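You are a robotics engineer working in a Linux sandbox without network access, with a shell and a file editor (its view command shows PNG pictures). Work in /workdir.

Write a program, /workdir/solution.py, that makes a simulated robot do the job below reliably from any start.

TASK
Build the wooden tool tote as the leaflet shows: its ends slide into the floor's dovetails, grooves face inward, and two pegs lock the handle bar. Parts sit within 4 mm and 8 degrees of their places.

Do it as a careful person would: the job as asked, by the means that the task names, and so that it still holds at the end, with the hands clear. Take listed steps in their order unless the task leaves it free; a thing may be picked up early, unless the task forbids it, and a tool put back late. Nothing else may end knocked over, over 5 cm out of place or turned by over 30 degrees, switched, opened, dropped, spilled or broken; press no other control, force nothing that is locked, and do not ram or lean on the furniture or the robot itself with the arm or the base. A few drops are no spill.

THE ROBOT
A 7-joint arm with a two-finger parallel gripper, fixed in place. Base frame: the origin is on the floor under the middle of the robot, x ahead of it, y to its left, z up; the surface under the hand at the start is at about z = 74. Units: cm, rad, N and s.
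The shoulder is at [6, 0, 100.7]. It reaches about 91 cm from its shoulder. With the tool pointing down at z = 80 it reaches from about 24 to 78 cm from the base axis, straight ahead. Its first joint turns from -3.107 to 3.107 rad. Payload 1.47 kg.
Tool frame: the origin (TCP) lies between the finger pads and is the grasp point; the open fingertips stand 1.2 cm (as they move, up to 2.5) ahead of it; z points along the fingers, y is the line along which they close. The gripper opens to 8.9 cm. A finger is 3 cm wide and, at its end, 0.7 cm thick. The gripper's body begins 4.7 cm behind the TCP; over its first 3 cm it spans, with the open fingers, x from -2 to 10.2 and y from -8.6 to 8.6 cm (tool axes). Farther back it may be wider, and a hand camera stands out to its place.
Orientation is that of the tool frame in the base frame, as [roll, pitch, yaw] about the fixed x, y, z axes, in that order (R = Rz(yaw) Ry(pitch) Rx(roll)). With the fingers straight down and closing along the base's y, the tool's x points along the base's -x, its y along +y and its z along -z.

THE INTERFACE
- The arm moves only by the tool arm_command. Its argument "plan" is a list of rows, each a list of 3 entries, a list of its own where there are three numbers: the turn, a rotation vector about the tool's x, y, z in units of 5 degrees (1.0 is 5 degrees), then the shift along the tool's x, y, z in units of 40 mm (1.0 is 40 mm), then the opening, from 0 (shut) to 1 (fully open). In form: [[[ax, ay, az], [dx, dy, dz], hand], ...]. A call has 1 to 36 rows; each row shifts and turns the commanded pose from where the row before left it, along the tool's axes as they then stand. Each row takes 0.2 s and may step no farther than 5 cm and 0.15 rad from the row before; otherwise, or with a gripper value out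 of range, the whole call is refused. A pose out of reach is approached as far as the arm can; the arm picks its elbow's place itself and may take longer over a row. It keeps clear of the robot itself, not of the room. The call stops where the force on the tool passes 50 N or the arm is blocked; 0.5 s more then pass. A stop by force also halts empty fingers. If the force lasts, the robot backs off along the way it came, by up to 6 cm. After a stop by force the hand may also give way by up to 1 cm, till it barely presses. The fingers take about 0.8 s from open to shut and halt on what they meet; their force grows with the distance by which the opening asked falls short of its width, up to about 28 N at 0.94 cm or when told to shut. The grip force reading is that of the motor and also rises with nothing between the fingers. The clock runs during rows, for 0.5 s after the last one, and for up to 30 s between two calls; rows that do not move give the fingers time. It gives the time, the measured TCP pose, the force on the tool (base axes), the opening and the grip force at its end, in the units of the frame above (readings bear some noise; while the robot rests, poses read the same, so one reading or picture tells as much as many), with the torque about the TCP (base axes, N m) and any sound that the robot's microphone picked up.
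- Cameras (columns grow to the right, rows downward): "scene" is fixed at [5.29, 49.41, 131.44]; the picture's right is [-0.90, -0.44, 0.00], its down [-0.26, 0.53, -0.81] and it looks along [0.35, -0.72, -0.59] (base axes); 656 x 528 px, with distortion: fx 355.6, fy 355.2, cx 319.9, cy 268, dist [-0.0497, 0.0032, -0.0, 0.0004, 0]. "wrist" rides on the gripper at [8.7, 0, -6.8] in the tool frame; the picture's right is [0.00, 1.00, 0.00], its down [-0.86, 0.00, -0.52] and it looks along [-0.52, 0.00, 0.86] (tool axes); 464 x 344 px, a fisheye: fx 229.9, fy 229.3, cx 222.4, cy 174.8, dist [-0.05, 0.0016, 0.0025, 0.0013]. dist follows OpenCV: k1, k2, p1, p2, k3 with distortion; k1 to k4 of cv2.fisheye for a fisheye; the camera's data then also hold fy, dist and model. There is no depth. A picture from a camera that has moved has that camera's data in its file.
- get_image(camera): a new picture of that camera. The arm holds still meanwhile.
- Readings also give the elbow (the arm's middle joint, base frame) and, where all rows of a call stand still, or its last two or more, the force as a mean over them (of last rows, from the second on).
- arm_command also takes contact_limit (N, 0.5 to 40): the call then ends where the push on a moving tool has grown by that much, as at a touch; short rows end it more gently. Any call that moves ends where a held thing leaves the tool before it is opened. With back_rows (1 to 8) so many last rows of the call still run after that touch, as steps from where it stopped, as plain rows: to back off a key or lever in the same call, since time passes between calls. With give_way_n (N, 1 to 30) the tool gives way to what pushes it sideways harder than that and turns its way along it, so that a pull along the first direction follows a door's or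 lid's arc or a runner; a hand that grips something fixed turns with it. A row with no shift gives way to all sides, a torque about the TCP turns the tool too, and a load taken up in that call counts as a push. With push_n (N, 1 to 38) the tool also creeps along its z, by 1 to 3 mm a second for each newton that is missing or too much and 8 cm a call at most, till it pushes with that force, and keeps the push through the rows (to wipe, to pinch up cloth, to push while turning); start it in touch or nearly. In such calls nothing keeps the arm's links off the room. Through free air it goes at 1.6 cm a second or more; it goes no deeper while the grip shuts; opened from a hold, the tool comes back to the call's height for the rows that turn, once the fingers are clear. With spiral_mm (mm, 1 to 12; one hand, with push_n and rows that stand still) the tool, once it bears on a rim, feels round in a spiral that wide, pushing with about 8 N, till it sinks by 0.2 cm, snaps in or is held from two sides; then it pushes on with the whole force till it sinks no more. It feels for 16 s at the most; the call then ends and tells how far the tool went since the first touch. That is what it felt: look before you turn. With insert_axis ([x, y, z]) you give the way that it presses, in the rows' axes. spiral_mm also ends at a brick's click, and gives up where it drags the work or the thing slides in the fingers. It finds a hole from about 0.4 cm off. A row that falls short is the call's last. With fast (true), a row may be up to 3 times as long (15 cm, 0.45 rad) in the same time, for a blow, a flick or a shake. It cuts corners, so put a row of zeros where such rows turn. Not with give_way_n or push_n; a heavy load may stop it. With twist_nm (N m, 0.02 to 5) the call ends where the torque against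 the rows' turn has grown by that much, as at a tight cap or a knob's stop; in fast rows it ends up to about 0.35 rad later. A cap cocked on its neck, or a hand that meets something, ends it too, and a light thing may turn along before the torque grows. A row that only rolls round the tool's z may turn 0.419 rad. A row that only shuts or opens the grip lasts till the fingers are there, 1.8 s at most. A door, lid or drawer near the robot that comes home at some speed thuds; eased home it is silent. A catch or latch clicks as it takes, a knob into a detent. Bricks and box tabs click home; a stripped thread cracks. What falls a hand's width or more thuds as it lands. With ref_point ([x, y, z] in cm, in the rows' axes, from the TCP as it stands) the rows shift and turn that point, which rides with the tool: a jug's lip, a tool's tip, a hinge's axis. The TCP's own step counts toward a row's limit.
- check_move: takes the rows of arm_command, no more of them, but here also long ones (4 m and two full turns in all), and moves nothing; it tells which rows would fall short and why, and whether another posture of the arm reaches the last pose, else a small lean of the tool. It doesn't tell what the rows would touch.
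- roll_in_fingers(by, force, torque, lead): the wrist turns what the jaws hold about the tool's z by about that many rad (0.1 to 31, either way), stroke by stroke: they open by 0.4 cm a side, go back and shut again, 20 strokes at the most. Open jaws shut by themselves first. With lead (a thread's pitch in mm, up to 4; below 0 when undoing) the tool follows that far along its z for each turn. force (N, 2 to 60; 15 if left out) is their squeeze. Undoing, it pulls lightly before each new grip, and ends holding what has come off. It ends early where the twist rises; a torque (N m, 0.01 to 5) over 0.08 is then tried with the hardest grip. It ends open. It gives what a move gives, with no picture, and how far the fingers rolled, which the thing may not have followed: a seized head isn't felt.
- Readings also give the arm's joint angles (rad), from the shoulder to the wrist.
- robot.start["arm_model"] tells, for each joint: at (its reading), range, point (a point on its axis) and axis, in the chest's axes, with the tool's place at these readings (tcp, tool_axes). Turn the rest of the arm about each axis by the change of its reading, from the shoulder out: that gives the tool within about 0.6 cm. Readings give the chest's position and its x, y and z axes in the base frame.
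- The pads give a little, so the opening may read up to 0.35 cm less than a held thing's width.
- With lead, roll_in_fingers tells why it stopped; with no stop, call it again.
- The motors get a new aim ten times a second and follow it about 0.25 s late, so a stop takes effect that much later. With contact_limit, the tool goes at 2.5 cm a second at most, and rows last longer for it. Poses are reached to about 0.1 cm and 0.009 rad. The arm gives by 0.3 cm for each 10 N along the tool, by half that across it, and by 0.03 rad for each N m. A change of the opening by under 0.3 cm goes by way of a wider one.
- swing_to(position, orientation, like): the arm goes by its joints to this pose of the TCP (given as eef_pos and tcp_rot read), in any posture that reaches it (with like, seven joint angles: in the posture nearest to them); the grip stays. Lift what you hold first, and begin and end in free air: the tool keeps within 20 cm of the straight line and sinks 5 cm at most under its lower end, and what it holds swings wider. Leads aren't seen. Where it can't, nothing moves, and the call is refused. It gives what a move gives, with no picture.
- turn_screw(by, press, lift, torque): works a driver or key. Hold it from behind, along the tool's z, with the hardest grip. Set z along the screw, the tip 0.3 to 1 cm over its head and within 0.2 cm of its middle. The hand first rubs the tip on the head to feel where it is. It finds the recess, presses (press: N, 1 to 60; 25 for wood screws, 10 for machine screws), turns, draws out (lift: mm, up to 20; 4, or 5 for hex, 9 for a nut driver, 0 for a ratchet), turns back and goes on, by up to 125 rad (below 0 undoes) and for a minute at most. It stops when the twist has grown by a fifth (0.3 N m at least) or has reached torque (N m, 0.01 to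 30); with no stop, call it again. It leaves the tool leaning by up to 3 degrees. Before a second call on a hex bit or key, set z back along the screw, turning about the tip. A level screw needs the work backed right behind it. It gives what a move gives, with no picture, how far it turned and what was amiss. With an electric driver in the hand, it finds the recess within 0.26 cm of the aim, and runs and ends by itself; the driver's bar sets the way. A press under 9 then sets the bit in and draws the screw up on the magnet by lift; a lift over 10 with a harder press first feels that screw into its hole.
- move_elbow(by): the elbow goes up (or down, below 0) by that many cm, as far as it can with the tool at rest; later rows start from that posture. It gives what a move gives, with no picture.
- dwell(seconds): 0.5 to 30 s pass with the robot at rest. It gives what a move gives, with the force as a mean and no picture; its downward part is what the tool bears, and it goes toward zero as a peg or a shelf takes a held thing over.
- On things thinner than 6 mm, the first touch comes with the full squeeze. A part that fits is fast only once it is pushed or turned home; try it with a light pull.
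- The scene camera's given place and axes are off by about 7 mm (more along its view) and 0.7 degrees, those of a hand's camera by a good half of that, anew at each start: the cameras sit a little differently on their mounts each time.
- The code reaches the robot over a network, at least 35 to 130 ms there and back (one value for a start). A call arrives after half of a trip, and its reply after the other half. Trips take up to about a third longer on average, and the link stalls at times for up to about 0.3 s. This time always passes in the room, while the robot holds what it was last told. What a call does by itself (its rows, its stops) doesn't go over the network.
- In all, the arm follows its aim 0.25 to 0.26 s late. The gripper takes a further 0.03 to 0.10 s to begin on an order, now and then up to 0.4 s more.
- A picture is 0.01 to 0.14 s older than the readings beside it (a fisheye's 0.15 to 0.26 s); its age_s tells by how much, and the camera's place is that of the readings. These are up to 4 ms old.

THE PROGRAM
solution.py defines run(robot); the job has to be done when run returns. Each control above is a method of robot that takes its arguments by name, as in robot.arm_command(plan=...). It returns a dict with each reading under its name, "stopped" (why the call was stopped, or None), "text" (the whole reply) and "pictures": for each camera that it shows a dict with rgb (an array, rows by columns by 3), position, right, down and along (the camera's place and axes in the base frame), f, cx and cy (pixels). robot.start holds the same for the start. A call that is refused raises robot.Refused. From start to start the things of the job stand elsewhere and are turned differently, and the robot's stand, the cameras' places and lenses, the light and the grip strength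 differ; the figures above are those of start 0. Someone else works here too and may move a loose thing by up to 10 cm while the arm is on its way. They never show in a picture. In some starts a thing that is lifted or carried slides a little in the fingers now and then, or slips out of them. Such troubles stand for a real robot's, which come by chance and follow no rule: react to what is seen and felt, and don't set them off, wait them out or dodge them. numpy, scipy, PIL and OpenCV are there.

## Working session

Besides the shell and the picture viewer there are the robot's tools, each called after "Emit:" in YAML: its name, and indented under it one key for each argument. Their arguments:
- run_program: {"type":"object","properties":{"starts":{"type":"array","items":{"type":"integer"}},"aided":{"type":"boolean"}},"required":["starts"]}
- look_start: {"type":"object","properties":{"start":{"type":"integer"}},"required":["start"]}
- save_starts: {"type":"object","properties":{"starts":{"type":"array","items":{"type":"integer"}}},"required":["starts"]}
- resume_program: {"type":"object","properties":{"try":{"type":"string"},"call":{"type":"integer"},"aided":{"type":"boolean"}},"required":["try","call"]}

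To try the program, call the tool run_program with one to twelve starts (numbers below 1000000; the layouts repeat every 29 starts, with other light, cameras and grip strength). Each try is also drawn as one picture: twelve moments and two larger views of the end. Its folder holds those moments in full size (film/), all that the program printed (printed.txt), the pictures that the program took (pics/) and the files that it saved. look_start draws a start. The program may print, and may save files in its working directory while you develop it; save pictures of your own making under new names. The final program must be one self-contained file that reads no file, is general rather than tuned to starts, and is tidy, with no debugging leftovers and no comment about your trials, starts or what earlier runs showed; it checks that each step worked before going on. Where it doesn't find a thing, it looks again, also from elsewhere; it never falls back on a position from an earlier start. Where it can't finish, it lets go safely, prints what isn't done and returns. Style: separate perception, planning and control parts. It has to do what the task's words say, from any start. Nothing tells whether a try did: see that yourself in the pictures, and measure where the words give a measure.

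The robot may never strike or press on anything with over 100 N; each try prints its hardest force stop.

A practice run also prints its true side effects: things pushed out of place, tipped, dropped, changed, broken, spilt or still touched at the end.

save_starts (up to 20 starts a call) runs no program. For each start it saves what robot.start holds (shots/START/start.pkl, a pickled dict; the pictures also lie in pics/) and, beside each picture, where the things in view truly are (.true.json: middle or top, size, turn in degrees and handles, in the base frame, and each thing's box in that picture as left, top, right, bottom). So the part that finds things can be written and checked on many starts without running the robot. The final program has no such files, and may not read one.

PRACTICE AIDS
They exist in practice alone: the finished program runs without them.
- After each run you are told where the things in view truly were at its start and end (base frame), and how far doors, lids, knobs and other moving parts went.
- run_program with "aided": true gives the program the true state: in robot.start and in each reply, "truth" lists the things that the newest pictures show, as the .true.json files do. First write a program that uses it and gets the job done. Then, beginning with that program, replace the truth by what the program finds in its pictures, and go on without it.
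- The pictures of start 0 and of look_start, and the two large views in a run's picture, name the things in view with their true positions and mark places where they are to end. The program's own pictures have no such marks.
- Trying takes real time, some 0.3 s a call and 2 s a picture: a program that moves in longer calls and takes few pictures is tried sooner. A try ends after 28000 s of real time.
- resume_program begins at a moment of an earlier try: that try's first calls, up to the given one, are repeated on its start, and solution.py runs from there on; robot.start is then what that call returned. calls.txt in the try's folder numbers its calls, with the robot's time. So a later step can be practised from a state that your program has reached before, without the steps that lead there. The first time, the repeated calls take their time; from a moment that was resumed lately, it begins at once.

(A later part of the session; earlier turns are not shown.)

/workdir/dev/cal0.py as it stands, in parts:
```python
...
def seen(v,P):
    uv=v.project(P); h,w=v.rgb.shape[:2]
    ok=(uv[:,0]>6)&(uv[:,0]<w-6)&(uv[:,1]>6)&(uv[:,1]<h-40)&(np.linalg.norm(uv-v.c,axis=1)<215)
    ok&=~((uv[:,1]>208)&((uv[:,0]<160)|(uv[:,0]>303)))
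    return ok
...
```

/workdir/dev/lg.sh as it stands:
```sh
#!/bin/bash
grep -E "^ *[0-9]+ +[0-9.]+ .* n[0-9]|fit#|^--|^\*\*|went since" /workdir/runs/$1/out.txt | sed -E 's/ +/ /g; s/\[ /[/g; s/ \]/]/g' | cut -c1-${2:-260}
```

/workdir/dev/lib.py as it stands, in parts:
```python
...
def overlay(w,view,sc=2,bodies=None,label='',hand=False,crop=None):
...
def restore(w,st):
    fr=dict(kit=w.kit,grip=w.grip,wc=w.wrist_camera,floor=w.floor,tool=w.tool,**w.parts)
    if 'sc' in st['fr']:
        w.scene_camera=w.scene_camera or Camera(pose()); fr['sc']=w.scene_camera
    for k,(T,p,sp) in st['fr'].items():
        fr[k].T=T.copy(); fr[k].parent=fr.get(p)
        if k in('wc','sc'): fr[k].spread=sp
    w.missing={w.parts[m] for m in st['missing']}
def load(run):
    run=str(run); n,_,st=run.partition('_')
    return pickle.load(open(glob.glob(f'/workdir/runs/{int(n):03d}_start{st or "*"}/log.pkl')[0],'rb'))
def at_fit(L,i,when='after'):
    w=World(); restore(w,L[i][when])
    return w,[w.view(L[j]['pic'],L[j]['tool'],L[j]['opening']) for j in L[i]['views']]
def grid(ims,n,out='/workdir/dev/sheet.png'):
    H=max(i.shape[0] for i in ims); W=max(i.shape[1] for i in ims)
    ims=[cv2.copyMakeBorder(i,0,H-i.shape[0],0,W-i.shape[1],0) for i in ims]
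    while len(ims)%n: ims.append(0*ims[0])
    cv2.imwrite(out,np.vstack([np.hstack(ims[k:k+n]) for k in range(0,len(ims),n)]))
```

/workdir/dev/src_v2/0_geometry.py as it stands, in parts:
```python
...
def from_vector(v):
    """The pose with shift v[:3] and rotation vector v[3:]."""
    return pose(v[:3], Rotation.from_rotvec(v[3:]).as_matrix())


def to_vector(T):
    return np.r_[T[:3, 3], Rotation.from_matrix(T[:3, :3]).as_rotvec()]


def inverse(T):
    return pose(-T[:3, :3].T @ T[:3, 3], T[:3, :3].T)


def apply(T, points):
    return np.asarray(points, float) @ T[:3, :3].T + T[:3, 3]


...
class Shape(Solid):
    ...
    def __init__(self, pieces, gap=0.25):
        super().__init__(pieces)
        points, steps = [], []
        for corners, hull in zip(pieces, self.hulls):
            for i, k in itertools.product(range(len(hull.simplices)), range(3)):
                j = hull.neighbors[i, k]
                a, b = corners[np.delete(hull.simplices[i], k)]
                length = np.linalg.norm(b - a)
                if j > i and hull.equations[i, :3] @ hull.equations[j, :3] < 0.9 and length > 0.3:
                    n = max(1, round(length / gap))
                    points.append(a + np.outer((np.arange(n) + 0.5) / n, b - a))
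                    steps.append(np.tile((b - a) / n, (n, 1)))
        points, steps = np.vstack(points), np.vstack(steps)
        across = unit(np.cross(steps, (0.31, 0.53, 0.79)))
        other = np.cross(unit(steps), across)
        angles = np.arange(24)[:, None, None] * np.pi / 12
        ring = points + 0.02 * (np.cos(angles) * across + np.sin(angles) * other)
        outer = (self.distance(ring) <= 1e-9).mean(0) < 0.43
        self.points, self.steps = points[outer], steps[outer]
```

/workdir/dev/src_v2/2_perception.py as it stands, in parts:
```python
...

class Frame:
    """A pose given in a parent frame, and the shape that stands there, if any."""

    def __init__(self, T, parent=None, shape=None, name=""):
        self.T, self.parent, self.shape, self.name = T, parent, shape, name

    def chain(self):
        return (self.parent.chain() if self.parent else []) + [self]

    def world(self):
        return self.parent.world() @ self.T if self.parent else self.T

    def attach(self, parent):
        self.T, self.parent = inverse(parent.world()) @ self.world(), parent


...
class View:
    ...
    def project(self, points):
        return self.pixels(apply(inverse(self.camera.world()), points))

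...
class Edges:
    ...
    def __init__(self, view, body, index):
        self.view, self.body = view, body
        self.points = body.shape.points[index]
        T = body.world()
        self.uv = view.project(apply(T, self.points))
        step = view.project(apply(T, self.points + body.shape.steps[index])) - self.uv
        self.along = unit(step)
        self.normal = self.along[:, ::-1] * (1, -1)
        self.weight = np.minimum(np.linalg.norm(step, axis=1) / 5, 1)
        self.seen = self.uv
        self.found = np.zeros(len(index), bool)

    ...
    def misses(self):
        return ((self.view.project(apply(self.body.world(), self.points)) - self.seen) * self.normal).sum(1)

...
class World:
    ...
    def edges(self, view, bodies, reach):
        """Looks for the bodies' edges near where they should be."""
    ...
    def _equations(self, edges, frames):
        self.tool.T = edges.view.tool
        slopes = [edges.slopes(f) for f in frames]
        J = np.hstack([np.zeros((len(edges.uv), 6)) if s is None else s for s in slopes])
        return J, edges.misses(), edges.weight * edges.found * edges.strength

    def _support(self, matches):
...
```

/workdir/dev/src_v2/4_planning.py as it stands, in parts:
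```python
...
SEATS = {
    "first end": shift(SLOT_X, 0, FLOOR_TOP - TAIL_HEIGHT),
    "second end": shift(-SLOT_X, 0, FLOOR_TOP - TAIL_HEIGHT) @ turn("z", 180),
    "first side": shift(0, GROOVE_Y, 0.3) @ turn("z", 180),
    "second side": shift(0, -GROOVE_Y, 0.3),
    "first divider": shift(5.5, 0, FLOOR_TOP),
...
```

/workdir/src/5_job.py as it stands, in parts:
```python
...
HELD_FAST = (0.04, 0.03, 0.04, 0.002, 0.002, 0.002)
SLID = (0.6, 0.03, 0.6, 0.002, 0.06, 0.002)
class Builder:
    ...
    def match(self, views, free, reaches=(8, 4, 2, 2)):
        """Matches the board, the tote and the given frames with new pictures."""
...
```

```bash
cd /workdir && for s in 0 3 5; do echo == $s; dev/lg.sh 013_start$s 210 | awk '/fit_bar|handle bar/{f=1} f' | tail -42 | sed -E 's/kit\[[^]]*\]//; s/floor s.*//' ; done; grep -c feel_round runs/013*/out.txt
```

```text
== 0
 fit#95 pick  handle bar [-0.07 -0.03 0.01 | 0 0 1] s0.97 
123 289.9 pick<fit_bar n12 at [2.97 11.81 4.09] e[0.00 0.05 -0.12 | -1 1 -1] F [0.2 -0.8 0.4] M [-0. -0.02 0.02] w 3.29 co=5 
124 291.0 set_opening<pick n1 at [2.97 11.8 4.09] e[0.00 0.04 -0.12 | -1 -1 -1] F [0.5 0.1 0.2] M [0.01 -0.04 0.03] w 2.00 
125 293.0 lift<fit_bar n7 at [3.02 11.87 6.29] e[0.04 0.07 -0.09 | 0 -0 0] F [0.1 -0.1 -0.9] M [-0.03 0.01 0.01] w 2.00 co=8 
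126 299.6 carry<fit_bar n30 at [31.39 -0.11 14.63] e[0.11 -0.03 -0.14 | -1 2 0] F [-0.5 -0.1 -0.4] M [-0.02 -0.03 0.02] w 2.00 
 fit#98 check_hold  grip[-0.15 -0.00 -0.15 | 0 3 -1] handle bar [28.49 -0.11 0.11 | -1 4 -14] s0.95 
 fit#99 check_hold  grip[-0.01 -0.00 -0.15 | 0 1 -0] handle bar [28.35 -0.10 0.11 | -1 2 -15] s0.97 
129 304.2 slide<fit_bar n36 at [29.58 -0.03 14.72] e[8.62 0.01 -0.01 | -2 -1 3] F [-0. -0.5 -1.3] M [-0.03 -0.12 0.13] w 2.00 co=4 stopped in row 16: TOUCH 
130 314.8 feel_round<slide n1 at [24.92 -0.24 14.67] e[-4.64 -0.20 -0.07 | 14 15 -27] F [0.6 -2. 0.1] M [-0.04 -0.05 0.19] w 2.00 pu=3 sp=3.0 in=[1.0, -0.01, -0.0] {'the tool went since the first touch': [-0.26
131 321.0 slide<fit_bar n28 at [14.99 -0.05 14.67] e[-0.07 -0.02 -0.06 | 1 -4 5] F [-0.3 1.3 0.3] M [-0. -0.02 -0.03] w 2.00 co=4 
 fit#102 check_hold  grip[-0.10 0.00 -0.11 | -0 -0 -0] handle bar [12.23 -0.09 0.07 | 1 -4 -14] s0.93 
 fit#103 check_hold  grip[-0.03 -0.00 -0.14 | 0 0 -0] handle bar [12.13 -0.07 0.09 | 1 -3 -13] s0.92 
134 323.9 feel_to<fit_bar n7 at [14.48 -0.01 14.65] e[-0.02 -0.04 0.01 | 1 -4 2] F [0.7 0.7 -1.1] M [-0. -0.03 0.] w 2.00 co=5 
135 325.9 let_go<fit_bar n6 at [14.43 0.09 17.85] e[-0.08 0.06 0.01 | 1 -4 2] F [-0.7 0.1 0.5] M [0.05 0.01 -0.05] w 3.19 
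136 327.7 hover<pick n6 at [7.33 0.02 17.65] e[-0.17 -0.04 -0.10 | 0 -0 -0] F [-0.8 -0.3 0.5] M [-0.01 -0.01 0.] w 3.19 
 fit#105 pick  handle bar [11.41 -0.02 0.06 | -3 -3 -13] s0.86 
138 331.0 pick<fit_bar n12 at [7.4 0.08 14.39] e[0.01 -0.01 0.05 | 4 -2 1] F [0.6 -0.1 0.3] M [0.03 0.01 -0.05] w 3.19 co=5 
139 332.1 set_opening<pick n1 at [7.48 0.16 14.39] e[0.09 0.07 0.05 | 0 -8 1] F [-0.6 0.8 2.5] M [-0. -0.07 0.04] w 2.04 
140 335.0 carry<fit_bar n11 at [1.11 0.15 14.51] e[0.08 0.05 -0.03 | 1 -6 1] F [0.6 0.3 -0.8] M [0.02 0.04 -0.02] w 2.04 
 fit#108 check_hold  grip[-0.12 -0.00 0.07 | 1 9 1] handle bar [5.24 0.06 0.16 | -0 -4 -13] s0.86 
 fit#109 check_hold  grip[0.11 -0.00 0.07 | 1 7 1] handle bar [5.01 0.06 0.17 | -0 -5 -13] s0.83 
143 340.6 slide<fit_bar n26 at [-1.55 0.08 14.5] e[1.90 -0.01 -0.05 | -1 -4 1] F [3.5 0.3 -0.2] M [-0.01 0.06 -0.01] w 2.04 co=4 stopped in row 20: TOUCH 
144 341.9 slide<fit_bar n9 at [-1.73 0.11 14.48] e[1.72 0.01 -0.07 | -1 -2 1] F [4.2 -0.5 1.2] M [0.02 0.05 0.02] w 2.04 co=4 stopped in row 4: TOUCH 
145 343.1 slide<fit_bar n8 at [-1.77 0.11 14.47] e[1.68 0.01 -0.08 | -2 -2 -3] F [4. -0.1 1.] M [-0. -0.03 -0.01] w 2.04 co=4 stopped in row 3: TOUCH 
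146 344.4 slide<fit_bar n8 at [-1.84 0.15 14.46] e[1.61 0.05 -0.09 | -2 -2 -1] F [6.1 -0.8 -0.7] M [0.05 -0.02 0.06] w 2.04 co=4 stopped in row 3: TOUCH 
== 3
 fit#96 pick  handle bar [-0.11 -0.00 0.00 | 1 1 1] s0.96 
123 295.6 pick<fit_bar n12 at [3. 11.77 4.19] e[0.08 -0.01 -0.01 | -3 5 -1] F [-0. -0.3 -1.] M [-0.03 -0.01 0.03] w 3.26 co=5 
124 296.7 set_opening<pick n1 at [3.01 11.77 4.19] e[0.09 -0.01 -0.01 | -2 -4 -1] F [0.9 -0.4 0.7] M [-0.01 -0.09 0.01] w 1.98 
125 298.7 lift<fit_bar n7 at [3.05 11.84 6.46] e[0.03 0.07 -0.03 | -0 2 -2] F [0.1 -0.4 -1.1] M [-0.03 -0.06 -0.03] w 1.98 co=8 
126 305.7 carry<fit_bar n32 at [31.48 -0.09 14.8] e[0.06 -0.05 -0.04 | 0 -4 -3] F [0.9 -0.1 -0.8] M [0.01 0. -0.02] w 1.98 
 fit#99 check_hold  grip[-0.21 0.01 0.01 | -0 7 1] handle bar [28.61 -0.09 0.18 | -1 -3 -19] s0.97 
 fit#100 check_hold  grip[0.07 0.01 -0.02 | -0 3 1] handle bar [28.33 -0.07 0.20 | -1 -7 -18] s0.97 
129 310.5 slide<fit_bar n36 at [29.6 -0.01 14.85] e[8.52 0.02 0.04 | -4 0 3] F [-0. -0.4 -0.3] M [-0.04 -0.06 0.05] w 1.98 co=4 stopped in row 17: TOUCH 
130 311.6 slide<fit_bar n36 at [29.58 -0.03 14.83] e[14.10 0.00 0.02 | -4 4 3] F [0.8 -0.5 -1.] M [-0.02 -0.02 -0.01] w 1.98 co=4 stopped in row 3: TOUCH 
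131 312.8 slide<fit_bar n36 at [29.55 -0.01 14.85] e[14.07 0.02 0.04 | -4 3 3] F [1.4 0.3 -0.9] M [-0.02 -0.08 0.05] w 1.98 co=4 stopped in row 3: TOUCH 
132 314.0 slide<fit_bar n36 at [29.53 -0.07 14.84] e[14.05 -0.04 0.03 | -4 3 1] F [1.2 0.1 -0.5] M [-0.02 -0.04 0.01] w 1.98 co=4 stopped in row 3: TOUCH 
== 5
 fit#95 pick  handle bar [-0.23 -0.02 0.00 | 1 -0 1] s0.97 
123 308.4 pick<fit_bar n12 at [2.86 11.86 4.38] e[0.04 0.07 0.18 | -2 1 5] F [0.4 0.1 0.9] M [-0.01 0.01 -0.02] w 3.31 co=5 
124 309.6 set_opening<pick n1 at [2.86 11.85 4.37] e[0.04 0.06 0.17 | -2 1 5] F [0. -0.4 0.2] M [0.03 0.03 -0.02] w 2.00 
125 311.9 lift<fit_bar n8 at [3.04 11.81 6.79] e[0.18 -0.03 0.12 | -0 -0 -0] F [-0.8 0.2 0.1] M [0.01 -0.01 -0.] w 2.00 co=8 
126 318.8 carry<fit_bar n31 at [31.47 -0.11 15.11] e[0.12 0.07 0.10 | -1 -0 5] F [1.2 -0.2 -0.9] M [-0.01 -0.03 0.01] w 2.00 
 fit#98 check_hold  grip[-0.18 0.01 0.18 | 0 4 0] handle bar [28.63 -0.14 0.31 | -4 3 5] s0.96 
 fit#99 check_hold  grip[0.04 0.01 0.16 | 0 -0 0] handle bar [28.42 -0.12 0.34 | -4 -1 5] s0.96 
129 327.6 slide<fit_bar n36 at [21.35 -0.07 14.94] e[-0.04 0.12 -0.06 | -1 -0 7] F [0.1 -0.5 -1.4] M [0. -0.04 0.01] w 2.00 co=4 
130 332.1 slide<fit_bar n19 at [15.11 -0.11 15.04] e[0.02 0.08 0.04 | -3 -0 7] F [-0.5 -0.2 -0.5] M [0.01 -0.04 -0.] w 2.00 co=4 
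 fit#102 check_hold  grip[-0.13 0.01 0.18 | 0 3 -0] handle bar [12.24 -0.17 0.16 | -4 2 5] s0.94 
 fit#103 check_hold  grip[0.03 0.01 0.15 | 0 -0 -0] handle bar [12.09 -0.17 0.18 | -4 -2 5] s0.95 
133 335.1 feel_to<fit_bar n6 at [14.52 -0.1 14.93] e[-0.07 0.09 0.05 | -1 -2 -3] F [-0.1 -1.3 0.3] M [0.05 -0.02 0.03] w 2.00 co=5 
134 337.2 let_go<fit_bar n6 at [14.64 -0.1 17.87] e[0.04 0.09 0.05 | -1 -2 -3] F [-0.1 0.1 0.1] M [0.01 -0.01 -0.] w 3.24 
135 339.3 hover<pick n7 at [7.43 -0.05 17.72] e[-0.07 0.03 -0.03 | 0 0 -0] F [-0.3 -0.4 -0.1] M [-0.01 -0.04 -0.03] w 3.24 
 fit#105 pick  handle bar [11.62 -0.08 0.08 | -0 2 -3] s0.95 
137 342.8 pick<fit_bar n12 at [7.71 -0.01 14.45] e[0.08 0.04 0.06 | -1 -4 1] F [-0.6 -0.3 0.1] M [0.02 0.01 -0.] w 3.24 co=5 
138 343.8 set_opening<pick n1 at [7.72 -0.02 14.44] e[0.09 0.03 0.05 | -1 6 1] F [0.4 -0.1 1.1] M [-0.01 -0.01 -0.03] w 1.99 
139 346.7 carry<fit_bar n11 at [1.05 -0.12 14.52] e[0.01 0.07 0.02 | 1 2 -2] F [-0.6 -0.1 0.3] M [-0. 0.01 0.01] w 1.99 
 fit#108 check_hold  grip[0.23 0.00 0.07 | -0 -5 1] handle bar [4.90 -0.18 0.14 | -1 3 -5] s0.91 
 fit#109 check_hold  grip[0.07 0.01 0.07 | -0 -7 1] handle bar [5.05 -0.18 0.15 | -1 1 -5] s0.93 
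142 353.8 slide<fit_bar n26 at [-3.57 -0.25 14.51] e[-0.02 -0.04 -0.01 | 1 2 -4] F [-0.1 0.6 -0.7] M [0. 0.03 0.03] w 1.99 co=4 
 fit#112 check_hold  grip[-0.06 0.01 0.10 | 0 -2 0] handle bar [0.52 -0.24 0.07 | -2 6 -2] s0.96 
 fit#113 check_hold  grip[0.07 0.01 0.09 | -0 -6 -0] handle bar [0.39 -0.24 0.10 | -1 1 -2] s0.95 
145 357.2 feel_to<fit_bar n8 at [-3.9 -0.18 14.43] e[0.02 0.02 -0.00 | -1 2 -2] F [0.4 0.1 0.1] M [0.01 0.06 -0.01] w 1.99 co=6 
146 359.3 let_go<fit_bar n6 at [-3.84 -0.27 17.83] e[0.08 -0.06 0.07 | 1 2 -2] F [0.6 0.4 0.1] M [-0. 0.01 0.] w 3.15 
 fit#116 check_seat  handle bar [0.17 -0.18 0.03 | -12 4 -2] s0.96 
149 364.6 hover<pick n18 at [25.04 6.22 9.6] e[0.02 0.23 0.23 | 1 2 6] F [0.1 0.4 -0.3] M [-0.02 0.01 0.] w 2.43 
 fit#118 pick  first peg [-0.02 -0.02 0.00 | 0 -0 9] s0.88 
151 368.0 pick<fit_peg n12 at [25.04 5.98 6.38] e[0.04 0.01 -0.01 | 0 1 0] F [0.6 0.3 0.] M [0.03 -0.03 0.01] w 2.43 co=5 
152 369.2 set_opening<pick n1 at [25.04 5.98 6.38] e[0.04 0.01 -0.01 | 0 1 0] F [-0.1 -0.5 -0.4] M [0.02 0.05 -0.01] w 1.20 
153 371.5 lift<fit_peg n8 at [25.03 5.92 9.02] e[-0.01 -0.06 0.04 | 2 0 -0] F [-0.4 0.8 -0.6] M [0.01 -0.02 -0.05] w 1.20 co=8 
154 376.0 carry<fit_peg n19 at [12.99 -0.3 20.31] e[-0.01 -0.11 -0.04 | -3 0 1] F [0.3 -0.6 -0.2] M [0.05 -0.02 -0.04] w 1.20 
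 fit#121 check_hold  grip[-0.32 0.01 0.31 | -0 -19 -0] first peg [0.20 -0.79 3.62 | -23 -1 1] s0.80 
157 380.5 slide<fit_peg n20 at [12.95 0.21 19.7] e[-0.07 -0.03 1.36 | 3 -4 3] F [1.2 0.1 1.] M [-0. 0.01 -0.03] w 1.20 co=4 stopped in row 14: TOUCH 
158 397.8 feel_round<slide n1 at [12.93 0.6 19.7] e[-0.10 0.36 0.00 | -0 2 -15] F [-0.6 -0.3 2.6] M [-0.05 0.02 0.01] w 1.20 pu=3 sp=3.0 in=[-0.02, 0.0, 1.0] {'the tool went since the first touch': [0.16, 0.22,
159 400.2 slide<fit_peg n13 at [13.06 0.28 19.69] e[0.03 0.04 1.35 | 7 2 11] F [1. 1.4 -0.1] M [0.04 -0.01 -0.01] w 1.20 co=4 stopped in row 9: TOUCH 
160 417.5 feel_round<slide n1 at [13.06 0.59 19.71] e[0.06 0.25 0.20 | -0 -6 -1] F [0.4 0.1 3.] M [-0.01 0.04 0.02] w 1.20 pu=3 sp=3.0 in=[-0.02, 0.0, 1.0] {'the tool went since the first touch': [0.21, 0.2, 0.
161 419.9 slide<fit_peg n13 at [13.05 0.26 19.68] e[0.03 0.01 1.34 | 9 -3 20] F [0.6 0.3 1.2] M [0.01 0.01 -0.01] w 1.20 co=4 stopped in row 9: TOUCH 
162 437.0 feel_round<slide n1 at [13.05 0.6 19.68] e[0.02 0.24 0.16 | 2 6 29] F [0.1 -0.6 1.7] M [-0.04 -0.01 0.] w 1.20 pu=3 sp=3.0 in=[-0.02, -0.0, 1.0] {'the tool went since the first touch': [0.17, 0.23, 0.
163 439.5 slide<fit_peg n15 at [13.06 0.53 19.68] e[0.03 0.29 1.34 | 7 -5 -3] F [-0.1 -0.8 2.6] M [-0.04 0.04 -0.01] w 1.20 co=4 stopped in row 9: TOUCH 
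164 456.4 feel_round<slide n1 at [13.04 0.84 19.7] e[0.00 0.39 0.12 | -3 -7 -26] F [-0.4 -1.1 0.8] M [-0.04 0.01 0.03] w 1.20 pu=3 sp=3.0 in=[-0.02, 0.0, 1.0] {'the tool went since the first touch': [0.2, 0.2, 
runs/013_start0/out.txt:3
runs/013_start3/out.txt:3
runs/013_start5/out.txt:7
```

```bash
cd /workdir/dev && cat > t_e.py <<'EOF'
from lib import *
import sys
fm=lambda v:'['+' '.join('%5.2f'%x for x in v[:3])+' |'+' '.join('%4.0f'%(x*1000) for x in v[3:])+']'
for run in ('13_0','13_3','13_5'):
    L=load(run); F=[k for k,l in enumerate(L) if l['kind']=='fit']
    print(run)
    for i in [f for f in F if f>40][::5]+F[-1:]:
        st=L[i]['after']['fr']
        print(i,*[fm(np.r_[st[n][0][:3,3]-SEATS[n][:3,3],to_vector(st[n][0]@inverse(SEATS[n]))[3:]]) for n in ('first end','second end')],fm(to_vector(st['floor'][0])))
EOF
python3 t_e.py; cd ..; for s in 0 3 5; do dev/lg.sh 013_start$s 300 | grep -E "grip\[" | awk -F'grip' '{split($1,a," "); print a[1], $2}' | awk '{z=$4+0; p=$7+0; if (z>0.2||z<-0.2||p>20||p<-20) print}' | sed 's/floor.*//' | cut -c1-110; echo; done; grep -h feel_round runs/013_start[035]/out.txt | cut -c1-110 | head -8
```

```text
13_0
41 [ 0.07 -0.06  0.04 |   2    0   10] [ 0.04 -0.08  0.02 |  -2    1   -3] [-0.00  0.06  0.00 |   0    0   -1]
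51 [ 0.05 -0.13  0.03 |   2    0    7] [ 0.02 -0.08  0.03 |  -1    2   -3] [ 0.02  0.06 -0.00 |   0    0    0]
63 [ 0.06 -0.11  0.04 |   2    1    6] [-0.01 -0.06  0.05 |   1    2   -0] [ 0.02  0.07  0.00 |   0    0   -0]
75 [ 0.02 -0.13  0.04 |   0    1    6] [-0.03  0.10  0.06 |  -0    2    1] [ 0.03  0.04 -0.00 |   0    0   -6]
86 [ 0.11 -0.15  0.04 |   1    2    3] [-0.04  0.18  0.04 |  -0    3    0] [ 0.02  0.01  0.00 |   0    0   -0]
98 [ 0.06 -0.18  0.04 |   1    2    2] [-0.00  0.17  0.03 |  -1    1   -4] [ 0.01  0.03  0.00 |   0    0   -0]
108 [ 0.11  0.04  0.03 |   4   -3   -1] [-0.04  0.20  0.03 |   0    2   -3] [-0.02  0.04 -0.00 |   0   -0    1]
109 [ 0.12  0.04  0.04 |   4   -3   -1] [-0.04  0.20  0.04 |   1    1   -2] [-0.02  0.04 -0.00 |  -0   -0    1]
13_3
41 [ 0.14 -0.12 -0.07 |  -4   -3    1] [ 0.05 -0.01 -0.08 |  -4    1   -9] [ 0.02  0.04  0.00 |   0   -0   -1]
51 [ 0.07 -0.17 -0.04 |  -3   -4   -0] [ 0.01 -0.01 -0.04 |  -2    2  -12] [ 0.02  0.03  0.00 |   0    0   -1]
63 [ 0.12 -0.13 -0.04 |  -3   -3   -1] [ 0.01  0.02  0.01 |   2   -0  -11] [ 0.02  0.02  0.00 |   0    0   -0]
73 [ 0.08 -0.08 -0.03 |  -0    2   -4] [ 0.02  0.11  0.01 |   1    0   -9] [ 0.02  0.03  0.00 |   0    0   -0]
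85 [ 0.08 -0.09  0.00 |   3    5   -5] [ 0.01  0.11 -0.00 |   1    2   -9] [ 0.01  0.03  0.00 |   0   -0   -0]
96 [ 0.09 -0.14 -0.01 |  -0    4   -4] [ 0.05  0.17 -0.02 |   1    1   -6] [ 0.03 -0.02  0.00 |  -0   -0   -0]
100 [ 0.04 -0.14 -0.02 |  -0    2   -4] [ 0.06  0.15 -0.02 |   2    0   -6] [ 0.00 -0.00 -0.00 |  -0   -0    0]
13_5
41 [ 0.13  0.05 -0.16 |   1    0    1] [ 0.02 -0.10 -0.13 |  -7    2    1] [-0.03  0.05  0.00 |   0   -0   -1]
51 [ 0.08  0.03 -0.15 |   1   -1    1] [-0.08 -0.10 -0.09 |  -8    4   -1] [-0.00  0.02  0.00 |  -0    0   -1]
63 [ 0.01  0.00 -0.14 |   1   -0    2] [-0.09 -0.04 -0.08 |  -7    2    2] [-0.00  0.00  0.00 |   0    0   -1]
73 [ 0.04  0.04 -0.08 |  -1    5    4] [-0.02  0.05 -0.03 |  -1    3    2] [ 0.01  0.03  0.00 |   0   -0    0]
85 [ 0.06 -0.11 -0.01 |   3    4    4] [-0.08 -0.15  0.01 |   1    3   -0] [ 0.06 -0.05  0.00 |   0    0   -0]
98 [ 0.12 -0.16 -0.01 |   2    0    4] [-0.03 -0.21 -0.00 |   0    4   -1] [ 0.01  0.02 -0.00 |  -0   -0    0]
108 [ 0.14 -0.16  0.02 |   0    4    2] [ 0.08 -0.16  0.00 |  -1    2    0] [-0.09  0.01 -0.00 |  -0   -0    2]
118 [ 0.04 -0.18  0.02 |  -1    1    1] [ 0.07 -0.17  0.00 |   1   -1    2] [ 0.02 -0.00  0.00 |   0    0   -1]
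121 [ 0.06 -0.19  0.02 |  -0    2    1] [ 0.06 -0.13 -0.00 |  -1   -1    2] [-0.02  0.07  0.00 |  -0    0   -2]
fit#25 [0.06 0.00 0.17 | 3 -26 1] first end [0.05 -10.84 0.43 | -29 3 -6] s0.92 
fit#36 [0.02 0.02 0.23 | 3 -36 1] second end [-0.07 -10.94 0.43 | -36 2 -0] s0.82 
fit#38 [-0.04 0.02 0.24 | -0 -27 2] second end [0.04 -0.64 -0.09 | 4 -2 -2] s0.95 
fit#72 [-0.02 -0.03 0.12 | -1 -42 1] first divider [0.03 -0.21 6.72 | -37 1 -10] s0.69 

fit#25 [0.12 0.02 0.19 | 2 -30 -0] first end [0.11 -10.93 0.42 | -28 1 1] s0.93 
fit#27 [0.06 0.01 0.20 | 2 -32 -0] first end [0.02 -0.65 0.05 | -4 -3 1] s0.97 
fit#90 [0.01 0.02 0.02 | 0 -23 -0] third divider [0.14 -0.11 6.41 | -24 -5 -13] s0.84 

fit#36 [0.10 0.02 0.10 | 0 -35 0] second end [0.03 -11.02 0.23 | -37 -2 -0] s0.95 
fit#38 [0.07 0.02 0.07 | 1 -36 0] second end [0.04 -0.46 -0.00 | -2 3 2] s0.89 
fit#90 [0.13 0.01 0.16 | 0 -64 -1] third divider [0.15 -0.43 6.10 | -62 0 -2] s0.82 
fit#121 [-0.32 0.01 0.31 | -0 -19 -0] first peg [0.20 -0.79 3.62 | -23 -1 1] s0.80 

 44  96.2 feel_round<slide       n1  at [-11.29  -6.34  12.51] e[  0.14   3.82  -0.15 | -29   14    5] F [ 0.8
 92 222.0 feel_round<slide       n1  at [ 5.61 -2.81  7.99] e[  0.11   0.26  -5.25 | -10   -0    5] F [-2.4  1
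130 314.8 feel_round<slide       n1  at [24.92 -0.24 14.67] e[ -4.64  -0.20  -0.07 |  14   15  -27] F [ 0.6 -2
 28  64.1 feel_round<slide       n1  at [11.27 -5.29 12.46] e[ -0.20   4.41  -0.16 |   7  -25  -10] F [-0.7  0
 78 176.2 feel_round<slide       n1  at [-1.96 -5.55  6.91] e[ -0.09   0.06  -4.28 |  -5    2    1] F [0.1 1.1
116 283.2 feel_round<slide       n1  at [-5.39 -2.76  7.81] e[  0.12   0.13  -5.45 |   1   -3   19] F [-1.1 -2
 28  67.2 feel_round<slide       n1  at [11.52 -4.11 12.41] e[  0.00   6.47  -0.04 |   1    3   -1] F [ 0.6 -0
 78 186.8 feel_round<slide       n1  at [-1.81 -5.52  6.88] e[  0.18   0.07  -4.20 |   0   -0    3] F [ 0.4  1
```

View /workdir/runs/013_start0/film.png

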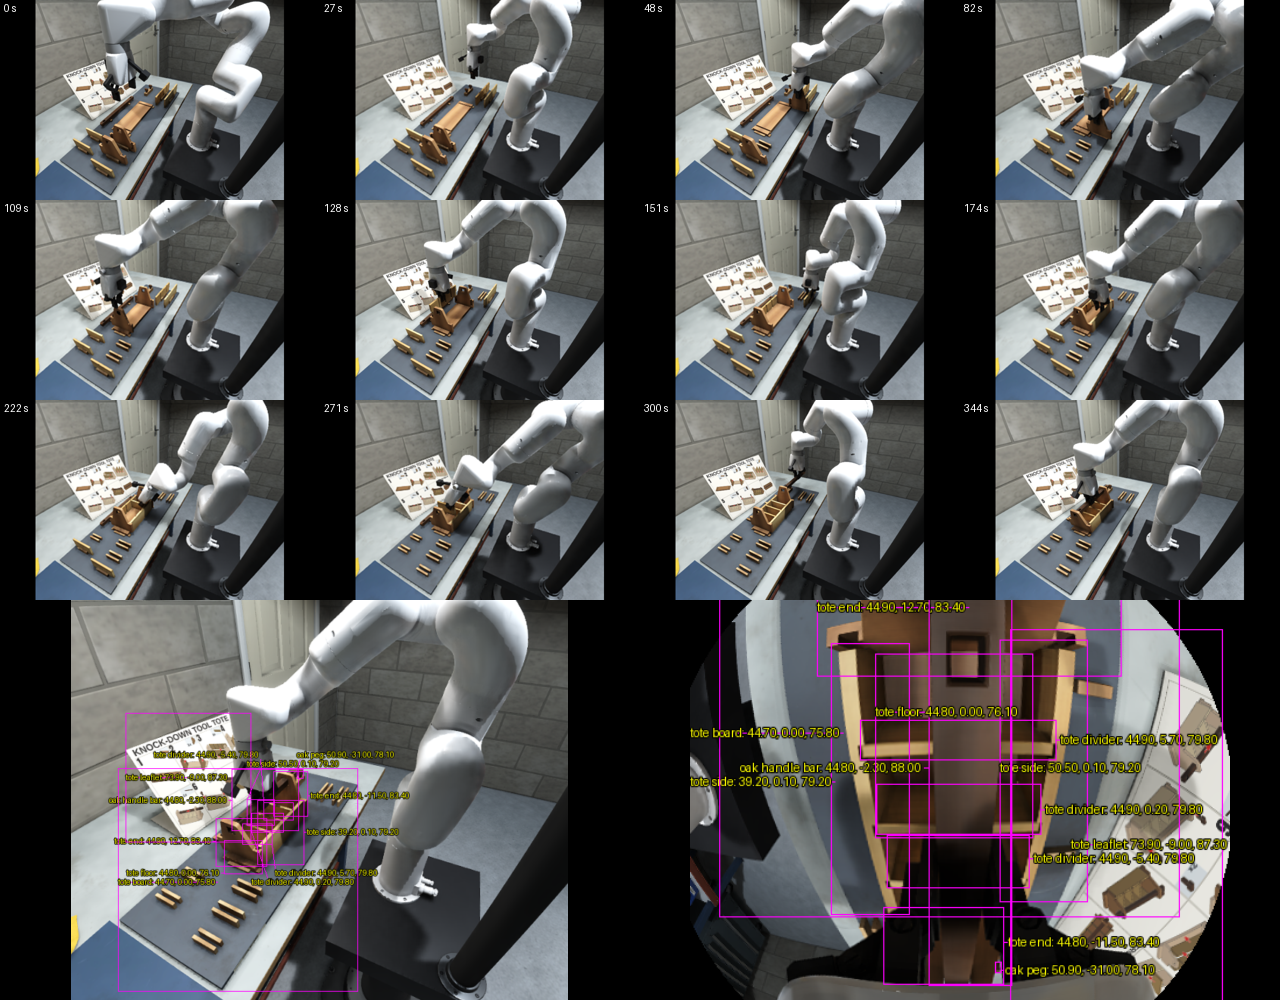

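```bash
cd /workdir/dev && python3 - <<'EOF'
from lib import *
ims=[]
for run,i in (('13_0',109),('13_5',109)):
    L=load(run); w,V=at_fit(L,i)
    v=V[1]; w.tool.T=v.tool
    c=v.project(apply(w.kit.T,[(-10,0,12)]))[0].astype(int)
    ims.append(cv2.resize(v.rgb[c[1]-45:c[1]+45,c[0]-55:c[0]+55,::-1].astype(np.uint8),None,fx=5,fy=5,interpolation=cv2.INTER_CUBIC))
    if run=='13_0':
        f=cv2.imread(sorted(glob.glob('../runs/013_start0/film/*'))[-1]); s=f.shape[0]/528; print(f.shape)
        ims.append(cv2.resize(f[int((c[1]-45)*s):int((c[1]+45)*s),int((c[0]-55)*s):int((c[0]+55)*s)],(550,450),interpolation=cv2.INTER_CUBIC))
        ims.append(overlay(w,V[0],1.2))
grid(ims,2)
EOF
```

```text
(400, 640, 3)
```

View /workdir/dev/sheet.png

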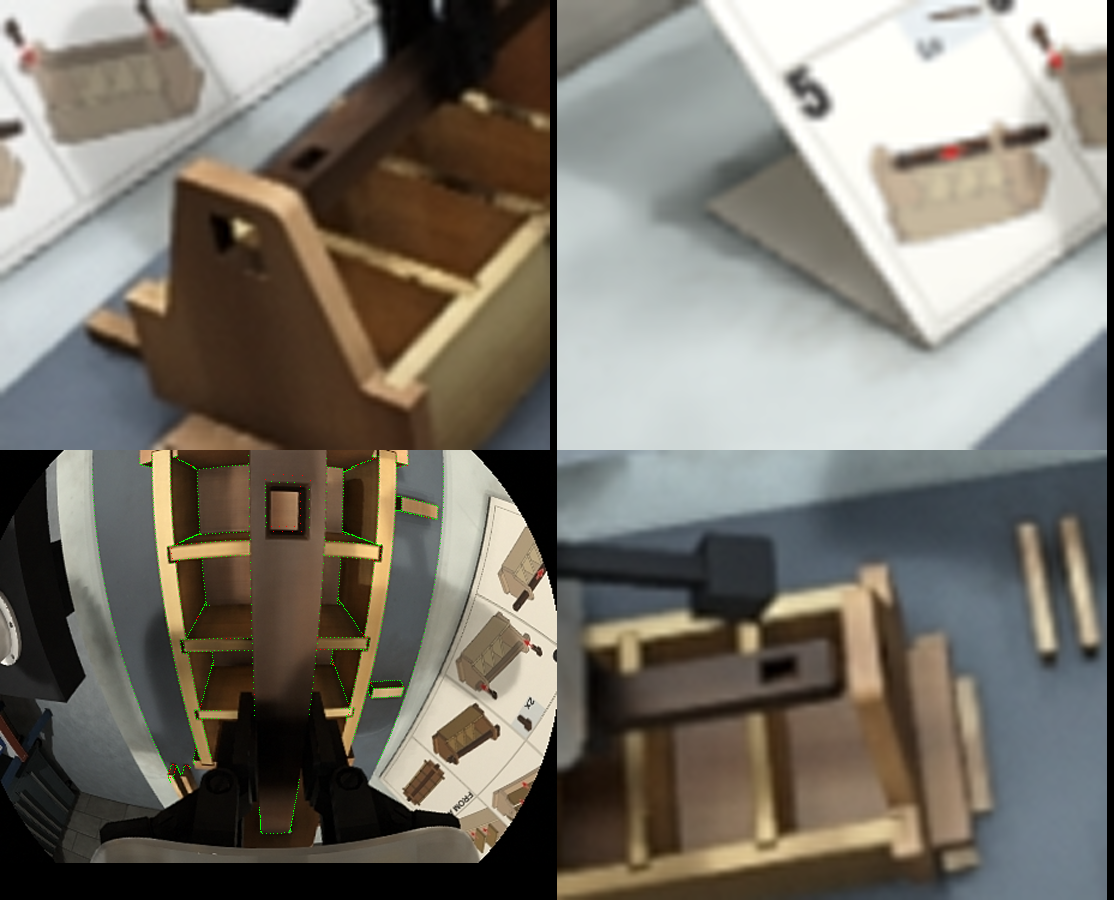

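```bash
cd /workdir && python3 - <<'EOF'
s=open('src/0_geometry.py').read()
s=s.replace("""        points, steps = np.vstack(points), np.vstack(steps)
""","""        lines = np.repeat(np.arange(len(points)), [len(p) for p in points])
        points, steps = np.vstack(points), np.vstack(steps)
""")
s=s.replace("self.points, self.steps = points[outer], steps[outer]","self.points, self.steps, self.lines = points[outer], steps[outer], lines[outer]")
open('src/0_geometry.py','w').write(s)
s=open('src/2_perception.py').read()
s=s.replace("        self.points = body.shape.points[index]\n","        self.points, self.lines = body.shape.points[index], body.shape.lines[index]\n")
s=s.replace("""        return J, edges.misses(), edges.weight * edges.found * edges.strength
""","""        weight = edges.weight * edges.found * edges.strength
        shared_error = np.bincount(edges.lines, weight)[edges.lines] / LINE_WORTH
        return J, edges.misses(), weight / (1 + shared_error)
""")
s=s.replace("""class Frame:""","""LINE_WORTH = 3.0       # the points along one straight edge err together, so they count as this many at most


class Frame:""",1)
open('src/2_perception.py','w').write(s)
EOF
cd dev && cat > t_hold.py <<'EOF'
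from lib import *
import sys
fm=lambda v:'%5.2f %5.2f %4.0f'%(v[0],v[2],v[4]*1000)
class B(Builder):
    def __init__(s,w): s.world=w; s.built=[p for p in w.parts.values() if p.parent is w.floor]; s.arm=type('A',(),{})()
def holds(L):
    for i,l in enumerate(L):
        if l['kind']=='fit' and len(l['views'])==2 and L[i-1]['kind']=='view' and any(v[1]=='grip' for v in l['before']['fr'].values()): yield i
if __name__=='__main__':
  for run in sys.argv[1:]:
    L=load(run); seen=set()
    for i in holds(L):
        w,V=at_fit(L,i,'before'); p=[p for p in w.parts.values() if p.parent is w.grip][0]
        if p.name in seen: continue
        seen.add(p.name); b=B(w); b.arm.tool=V[0].tool; g0=w.grip.T; out=[]
        for fake in (np.zeros(6),(0,0,-.3,0,0,0),(0,0,0,0,.06,0)):
            r=[]
            for free,reaches in ((HELD_FAST,(3,2)),(SLID,(12,6,3,2))):
                restore(w,L[i]['before']); w.grip.T=g0@from_vector(np.array(fake,float))
                s=b.match(V,{w.grip:free},reaches); r.append(s[p])
            out.append('%.2f %.2f [%s]'%(*r,fm(to_vector(inverse(g0)@w.grip.T))))
        print(run,'%-14s'%p.name,' | '.join(out))
EOF
python3 t_hold.py 13_0 13_5 > /tmp/a.txt & python3 t_hold.py 13_3 12_2 > /tmp/b.txt; wait; cat /tmp/a.txt /tmp/b.txt
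```

```text
13_0 first end      0.94 0.92 [ 0.08  0.08  -22] | 0.87 0.95 [ 0.01  0.07   -4] | 0.72 0.94 [ 0.00  0.07   -3]
13_0 second end     0.93 0.96 [-0.01  0.08   -5] | 0.92 0.94 [ 0.00 -0.05   -5] | 0.66 0.94 [-0.02 -0.00   -1]
13_0 first side     0.90 0.90 [-0.01 -0.00    0] | 0.83 0.90 [-0.01 -0.00   -0] | 0.65 0.91 [-0.01 -0.00    0]
13_0 second side    0.89 0.63 [-0.00 -0.03    5] | 0.85 0.85 [ 0.01 -0.04    6] | 0.52 0.88 [ 0.01 -0.04    7]
13_0 first divider  0.65 0.66 [ 0.06  0.02  -11] | 0.60 0.67 [ 0.06  0.01  -11] | 0.57 0.65 [ 0.00  0.01    7]
13_0 second divider 0.85 0.85 [-0.02  0.00    2] | 0.74 0.85 [-0.02  0.00    2] | 0.71 0.85 [-0.06  0.00   15]
13_0 third divider  0.87 0.87 [-0.01  0.04   -0] | 0.81 0.87 [-0.00  0.02   -1] | 0.63 0.90 [-0.03  0.07    7]
13_0 handle bar     0.97 0.95 [-0.02 -0.04   -2] | 0.76 0.95 [-0.01 -0.04   -2] | 0.53 0.96 [-0.03 -0.04   -1]
13_5 first end      0.94 0.95 [-0.01  0.11   -2] | 0.90 0.95 [-0.01  0.11   -2] | 0.75 0.94 [-0.01  0.11   -1]
13_5 second end     0.94 0.95 [ 0.12  0.23  -33] | 0.86 0.88 [-0.02 -0.22    9] | 0.81 0.90 [-0.03 -0.20   12]
13_5 first side     0.96 0.96 [-0.03  0.01   -4] | 0.70 0.96 [-0.03  0.01   -3] | 0.64 0.96 [-0.03  0.00   -3]
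13_5 second side    0.90 0.92 [-0.02  0.02   -6] | 0.68 0.92 [-0.02  0.02   -6] | 0.60 0.92 [-0.02  0.02   -5]
13_5 first divider  0.87 0.87 [-0.02  0.07   12] | 0.75 0.87 [-0.02  0.06   12] | 0.70 0.86 [-0.09  0.07   30]
13_5 second divider 0.74 0.74 [-0.03  0.04    6] | 0.60 0.74 [-0.02  0.04    6] | 0.60 0.69 [-0.07  0.04   18]
13_5 third divider  0.58 0.81 [ 0.02  0.17  -33] | 0.56 0.80 [ 0.01  0.17  -32] | 0.47 0.81 [-0.04  0.18  -16]
13_5 handle bar     0.96 0.96 [-0.10 -0.01    3] | 0.75 0.96 [-0.11 -0.02    3] | 0.60 0.96 [-0.13 -0.01    4]
13_5 first peg      0.76 0.76 [-0.28  0.30  -20] | 0.33 0.75 [-0.27  0.29  -20] | 0.82 0.80 [-0.31  0.32  -16]
13_3 first end      0.87 0.93 [ 0.10  0.13  -26] | 0.87 0.90 [-0.02  0.10    2] | 0.64 0.92 [-0.02  0.11    2]
13_3 second end     0.94 0.96 [ 0.01  0.10   -2] | 0.85 0.96 [ 0.01  0.10   -2] | 0.75 0.96 [ 0.01  0.10   -1]
13_3 first side     0.90 0.91 [-0.01  0.02   -4] | 0.66 0.91 [-0.02  0.02   -5] | 0.60 0.91 [-0.01  0.02   -4]
13_3 second side    0.93 0.93 [-0.02 -0.01   -0] | 0.68 0.93 [-0.02 -0.01    0] | 0.62 0.93 [-0.02 -0.01    1]
13_3 first divider  0.93 0.92 [-0.01  0.08    3] | 0.73 0.92 [-0.01  0.08    2] | 0.75 0.92 [-0.04  0.08   11]
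13_3 second divider 0.84 0.81 [ 0.02  0.05   -6] | 0.67 0.81 [ 0.03  0.04   -7] | 0.70 0.79 [-0.03  0.10   10]
13_3 third divider  0.83 0.85 [ 0.07  0.03  -20] | 0.68 0.85 [ 0.07  0.02  -21] | 0.73 0.85 [ 0.04  0.03  -12]
13_3 handle bar     0.97 0.97 [-0.24  0.02    0] | 0.62 0.93 [-0.70 -0.15  -17] | 0.57 0.97 [-0.13  0.01   -2]
12_2 first end      0.89 0.92 [-0.02  0.13  -10] | 0.89 0.90 [-0.02 -0.28    3] | 0.73 0.96 [-0.04 -0.03    2]
12_2 second end     0.91 0.95 [-0.05  0.11   -1] | 0.88 0.95 [-0.05  0.11   -1] | 0.75 0.95 [-0.06  0.11   -1]
12_2 first side     0.95 0.96 [-0.03  0.03   -3] | 0.57 0.96 [-0.03  0.03   -3] | 0.60 0.96 [-0.02  0.03   -2]
12_2 second side    0.97 0.96 [-0.02  0.03   -1] | 0.62 0.96 [-0.02  0.03   -1] | 0.52 0.96 [-0.02  0.03   -1]
12_2 first divider  0.94 0.94 [-0.00  0.04   -5] | 0.80 0.94 [-0.00  0.04   -5] | 0.68 0.94 [-0.03  0.04    4]
12_2 second divider 0.77 0.75 [-0.02  0.06   -4] | 0.50 0.75 [-0.02  0.06   -4] | 0.46 0.75 [-0.05  0.06    4]
12_2 third divider  0.83 0.83 [-0.01  0.04   -8] | 0.78 0.83 [-0.00  0.04   -8] | 0.63 0.86 [-0.03  0.03    0]
```

```bash
cd /workdir/dev && python3 - <<'EOF'
from t_hold import *
L=load('13_5'); ims=[]
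for i in (90,121):
    w,V=at_fit(L,i,'before'); p=[p for p in w.parts.values() if p.parent is w.grip][0]
    g0=w.grip.T; restore(w,L[i]['after']); w.grip.T=g0
    ims.append(overlay(w,V[0],3,[p],crop=(140,320,120 if i==121 else 30,300 if i==121 else 210)))
    v=V[1]; w.tool.T=v.tool; c=v.project(apply(p.world(),[p.shape.middle]))[0].astype(int)
    ims.append(overlay(w,v,6,[p],crop=(c[0]-45,c[0]+45,c[1]-45,c[1]+45)))
grid(ims,2)
EOF
cd ..; dev/lg.sh 013_start5 200 | grep -A7 "fit#90" | cut -c1-180
```

```text
 fit#90 check_hold kit[-0.01 -0.01 -0.03 | -0 -0 -1] grip[0.13 0.01 0.16 | 0 -64 -1] third divider [0.15 -0.43 6.10 | -62 0 -2] s0.82 floor s0.87
117 296.9 slide<fit_divider n32 at [-5.28 -3.36 8.03] e[0.09 0.10 0.11 | 1 1 1] F [0.2 0.2 0.3] M [-0.01 0.01 -0.01] w 0.78 co=4 
118 299.2 let_go<fit_divider n7 at [-5.24 -3.37 11.66] e[0.12 0.10 0.03 | 1 1 1] F [-0. 0.1 -0.9] M [-0.01 -0.01 0.01] w 1.99 
 fit#93 check_seat kit[-0.01 -0.00 -0.01 | -0 0 0] third divider [0.18 -0.23 -0.08 | 1 2 2] s0.74 floor s0.95
121 305.0 hover<pick n21 at [2.99 11.95 7.13] e[-0.01 0.15 -0.08 | -3 1 -3] F [0.7 0.3 -0.2] M [-0.01 0.01 0.01] w 3.31 
 fit#95 pick kit[-0.00 0.00 -0.00 | -0 -0 -1] handle bar [-0.23 -0.02 0.00 | 1 -0 1] s0.97 floor s0.81
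123 308.4 pick<fit_bar n12 at [2.86 11.86 4.38] e[0.04 0.07 0.18 | -2 1 5] F [0.4 0.1 0.9] M [-0.01 0.01 -0.02] w 3.31 co=5 
124 309.6 set_opening<pick n1 at [2.86 11.85 4.37] e[0.04 0.06 0.17 | -2 1 5] F [0. -0.4 0.2] M [0.03 0.03 -0.02] w 2.00 
```

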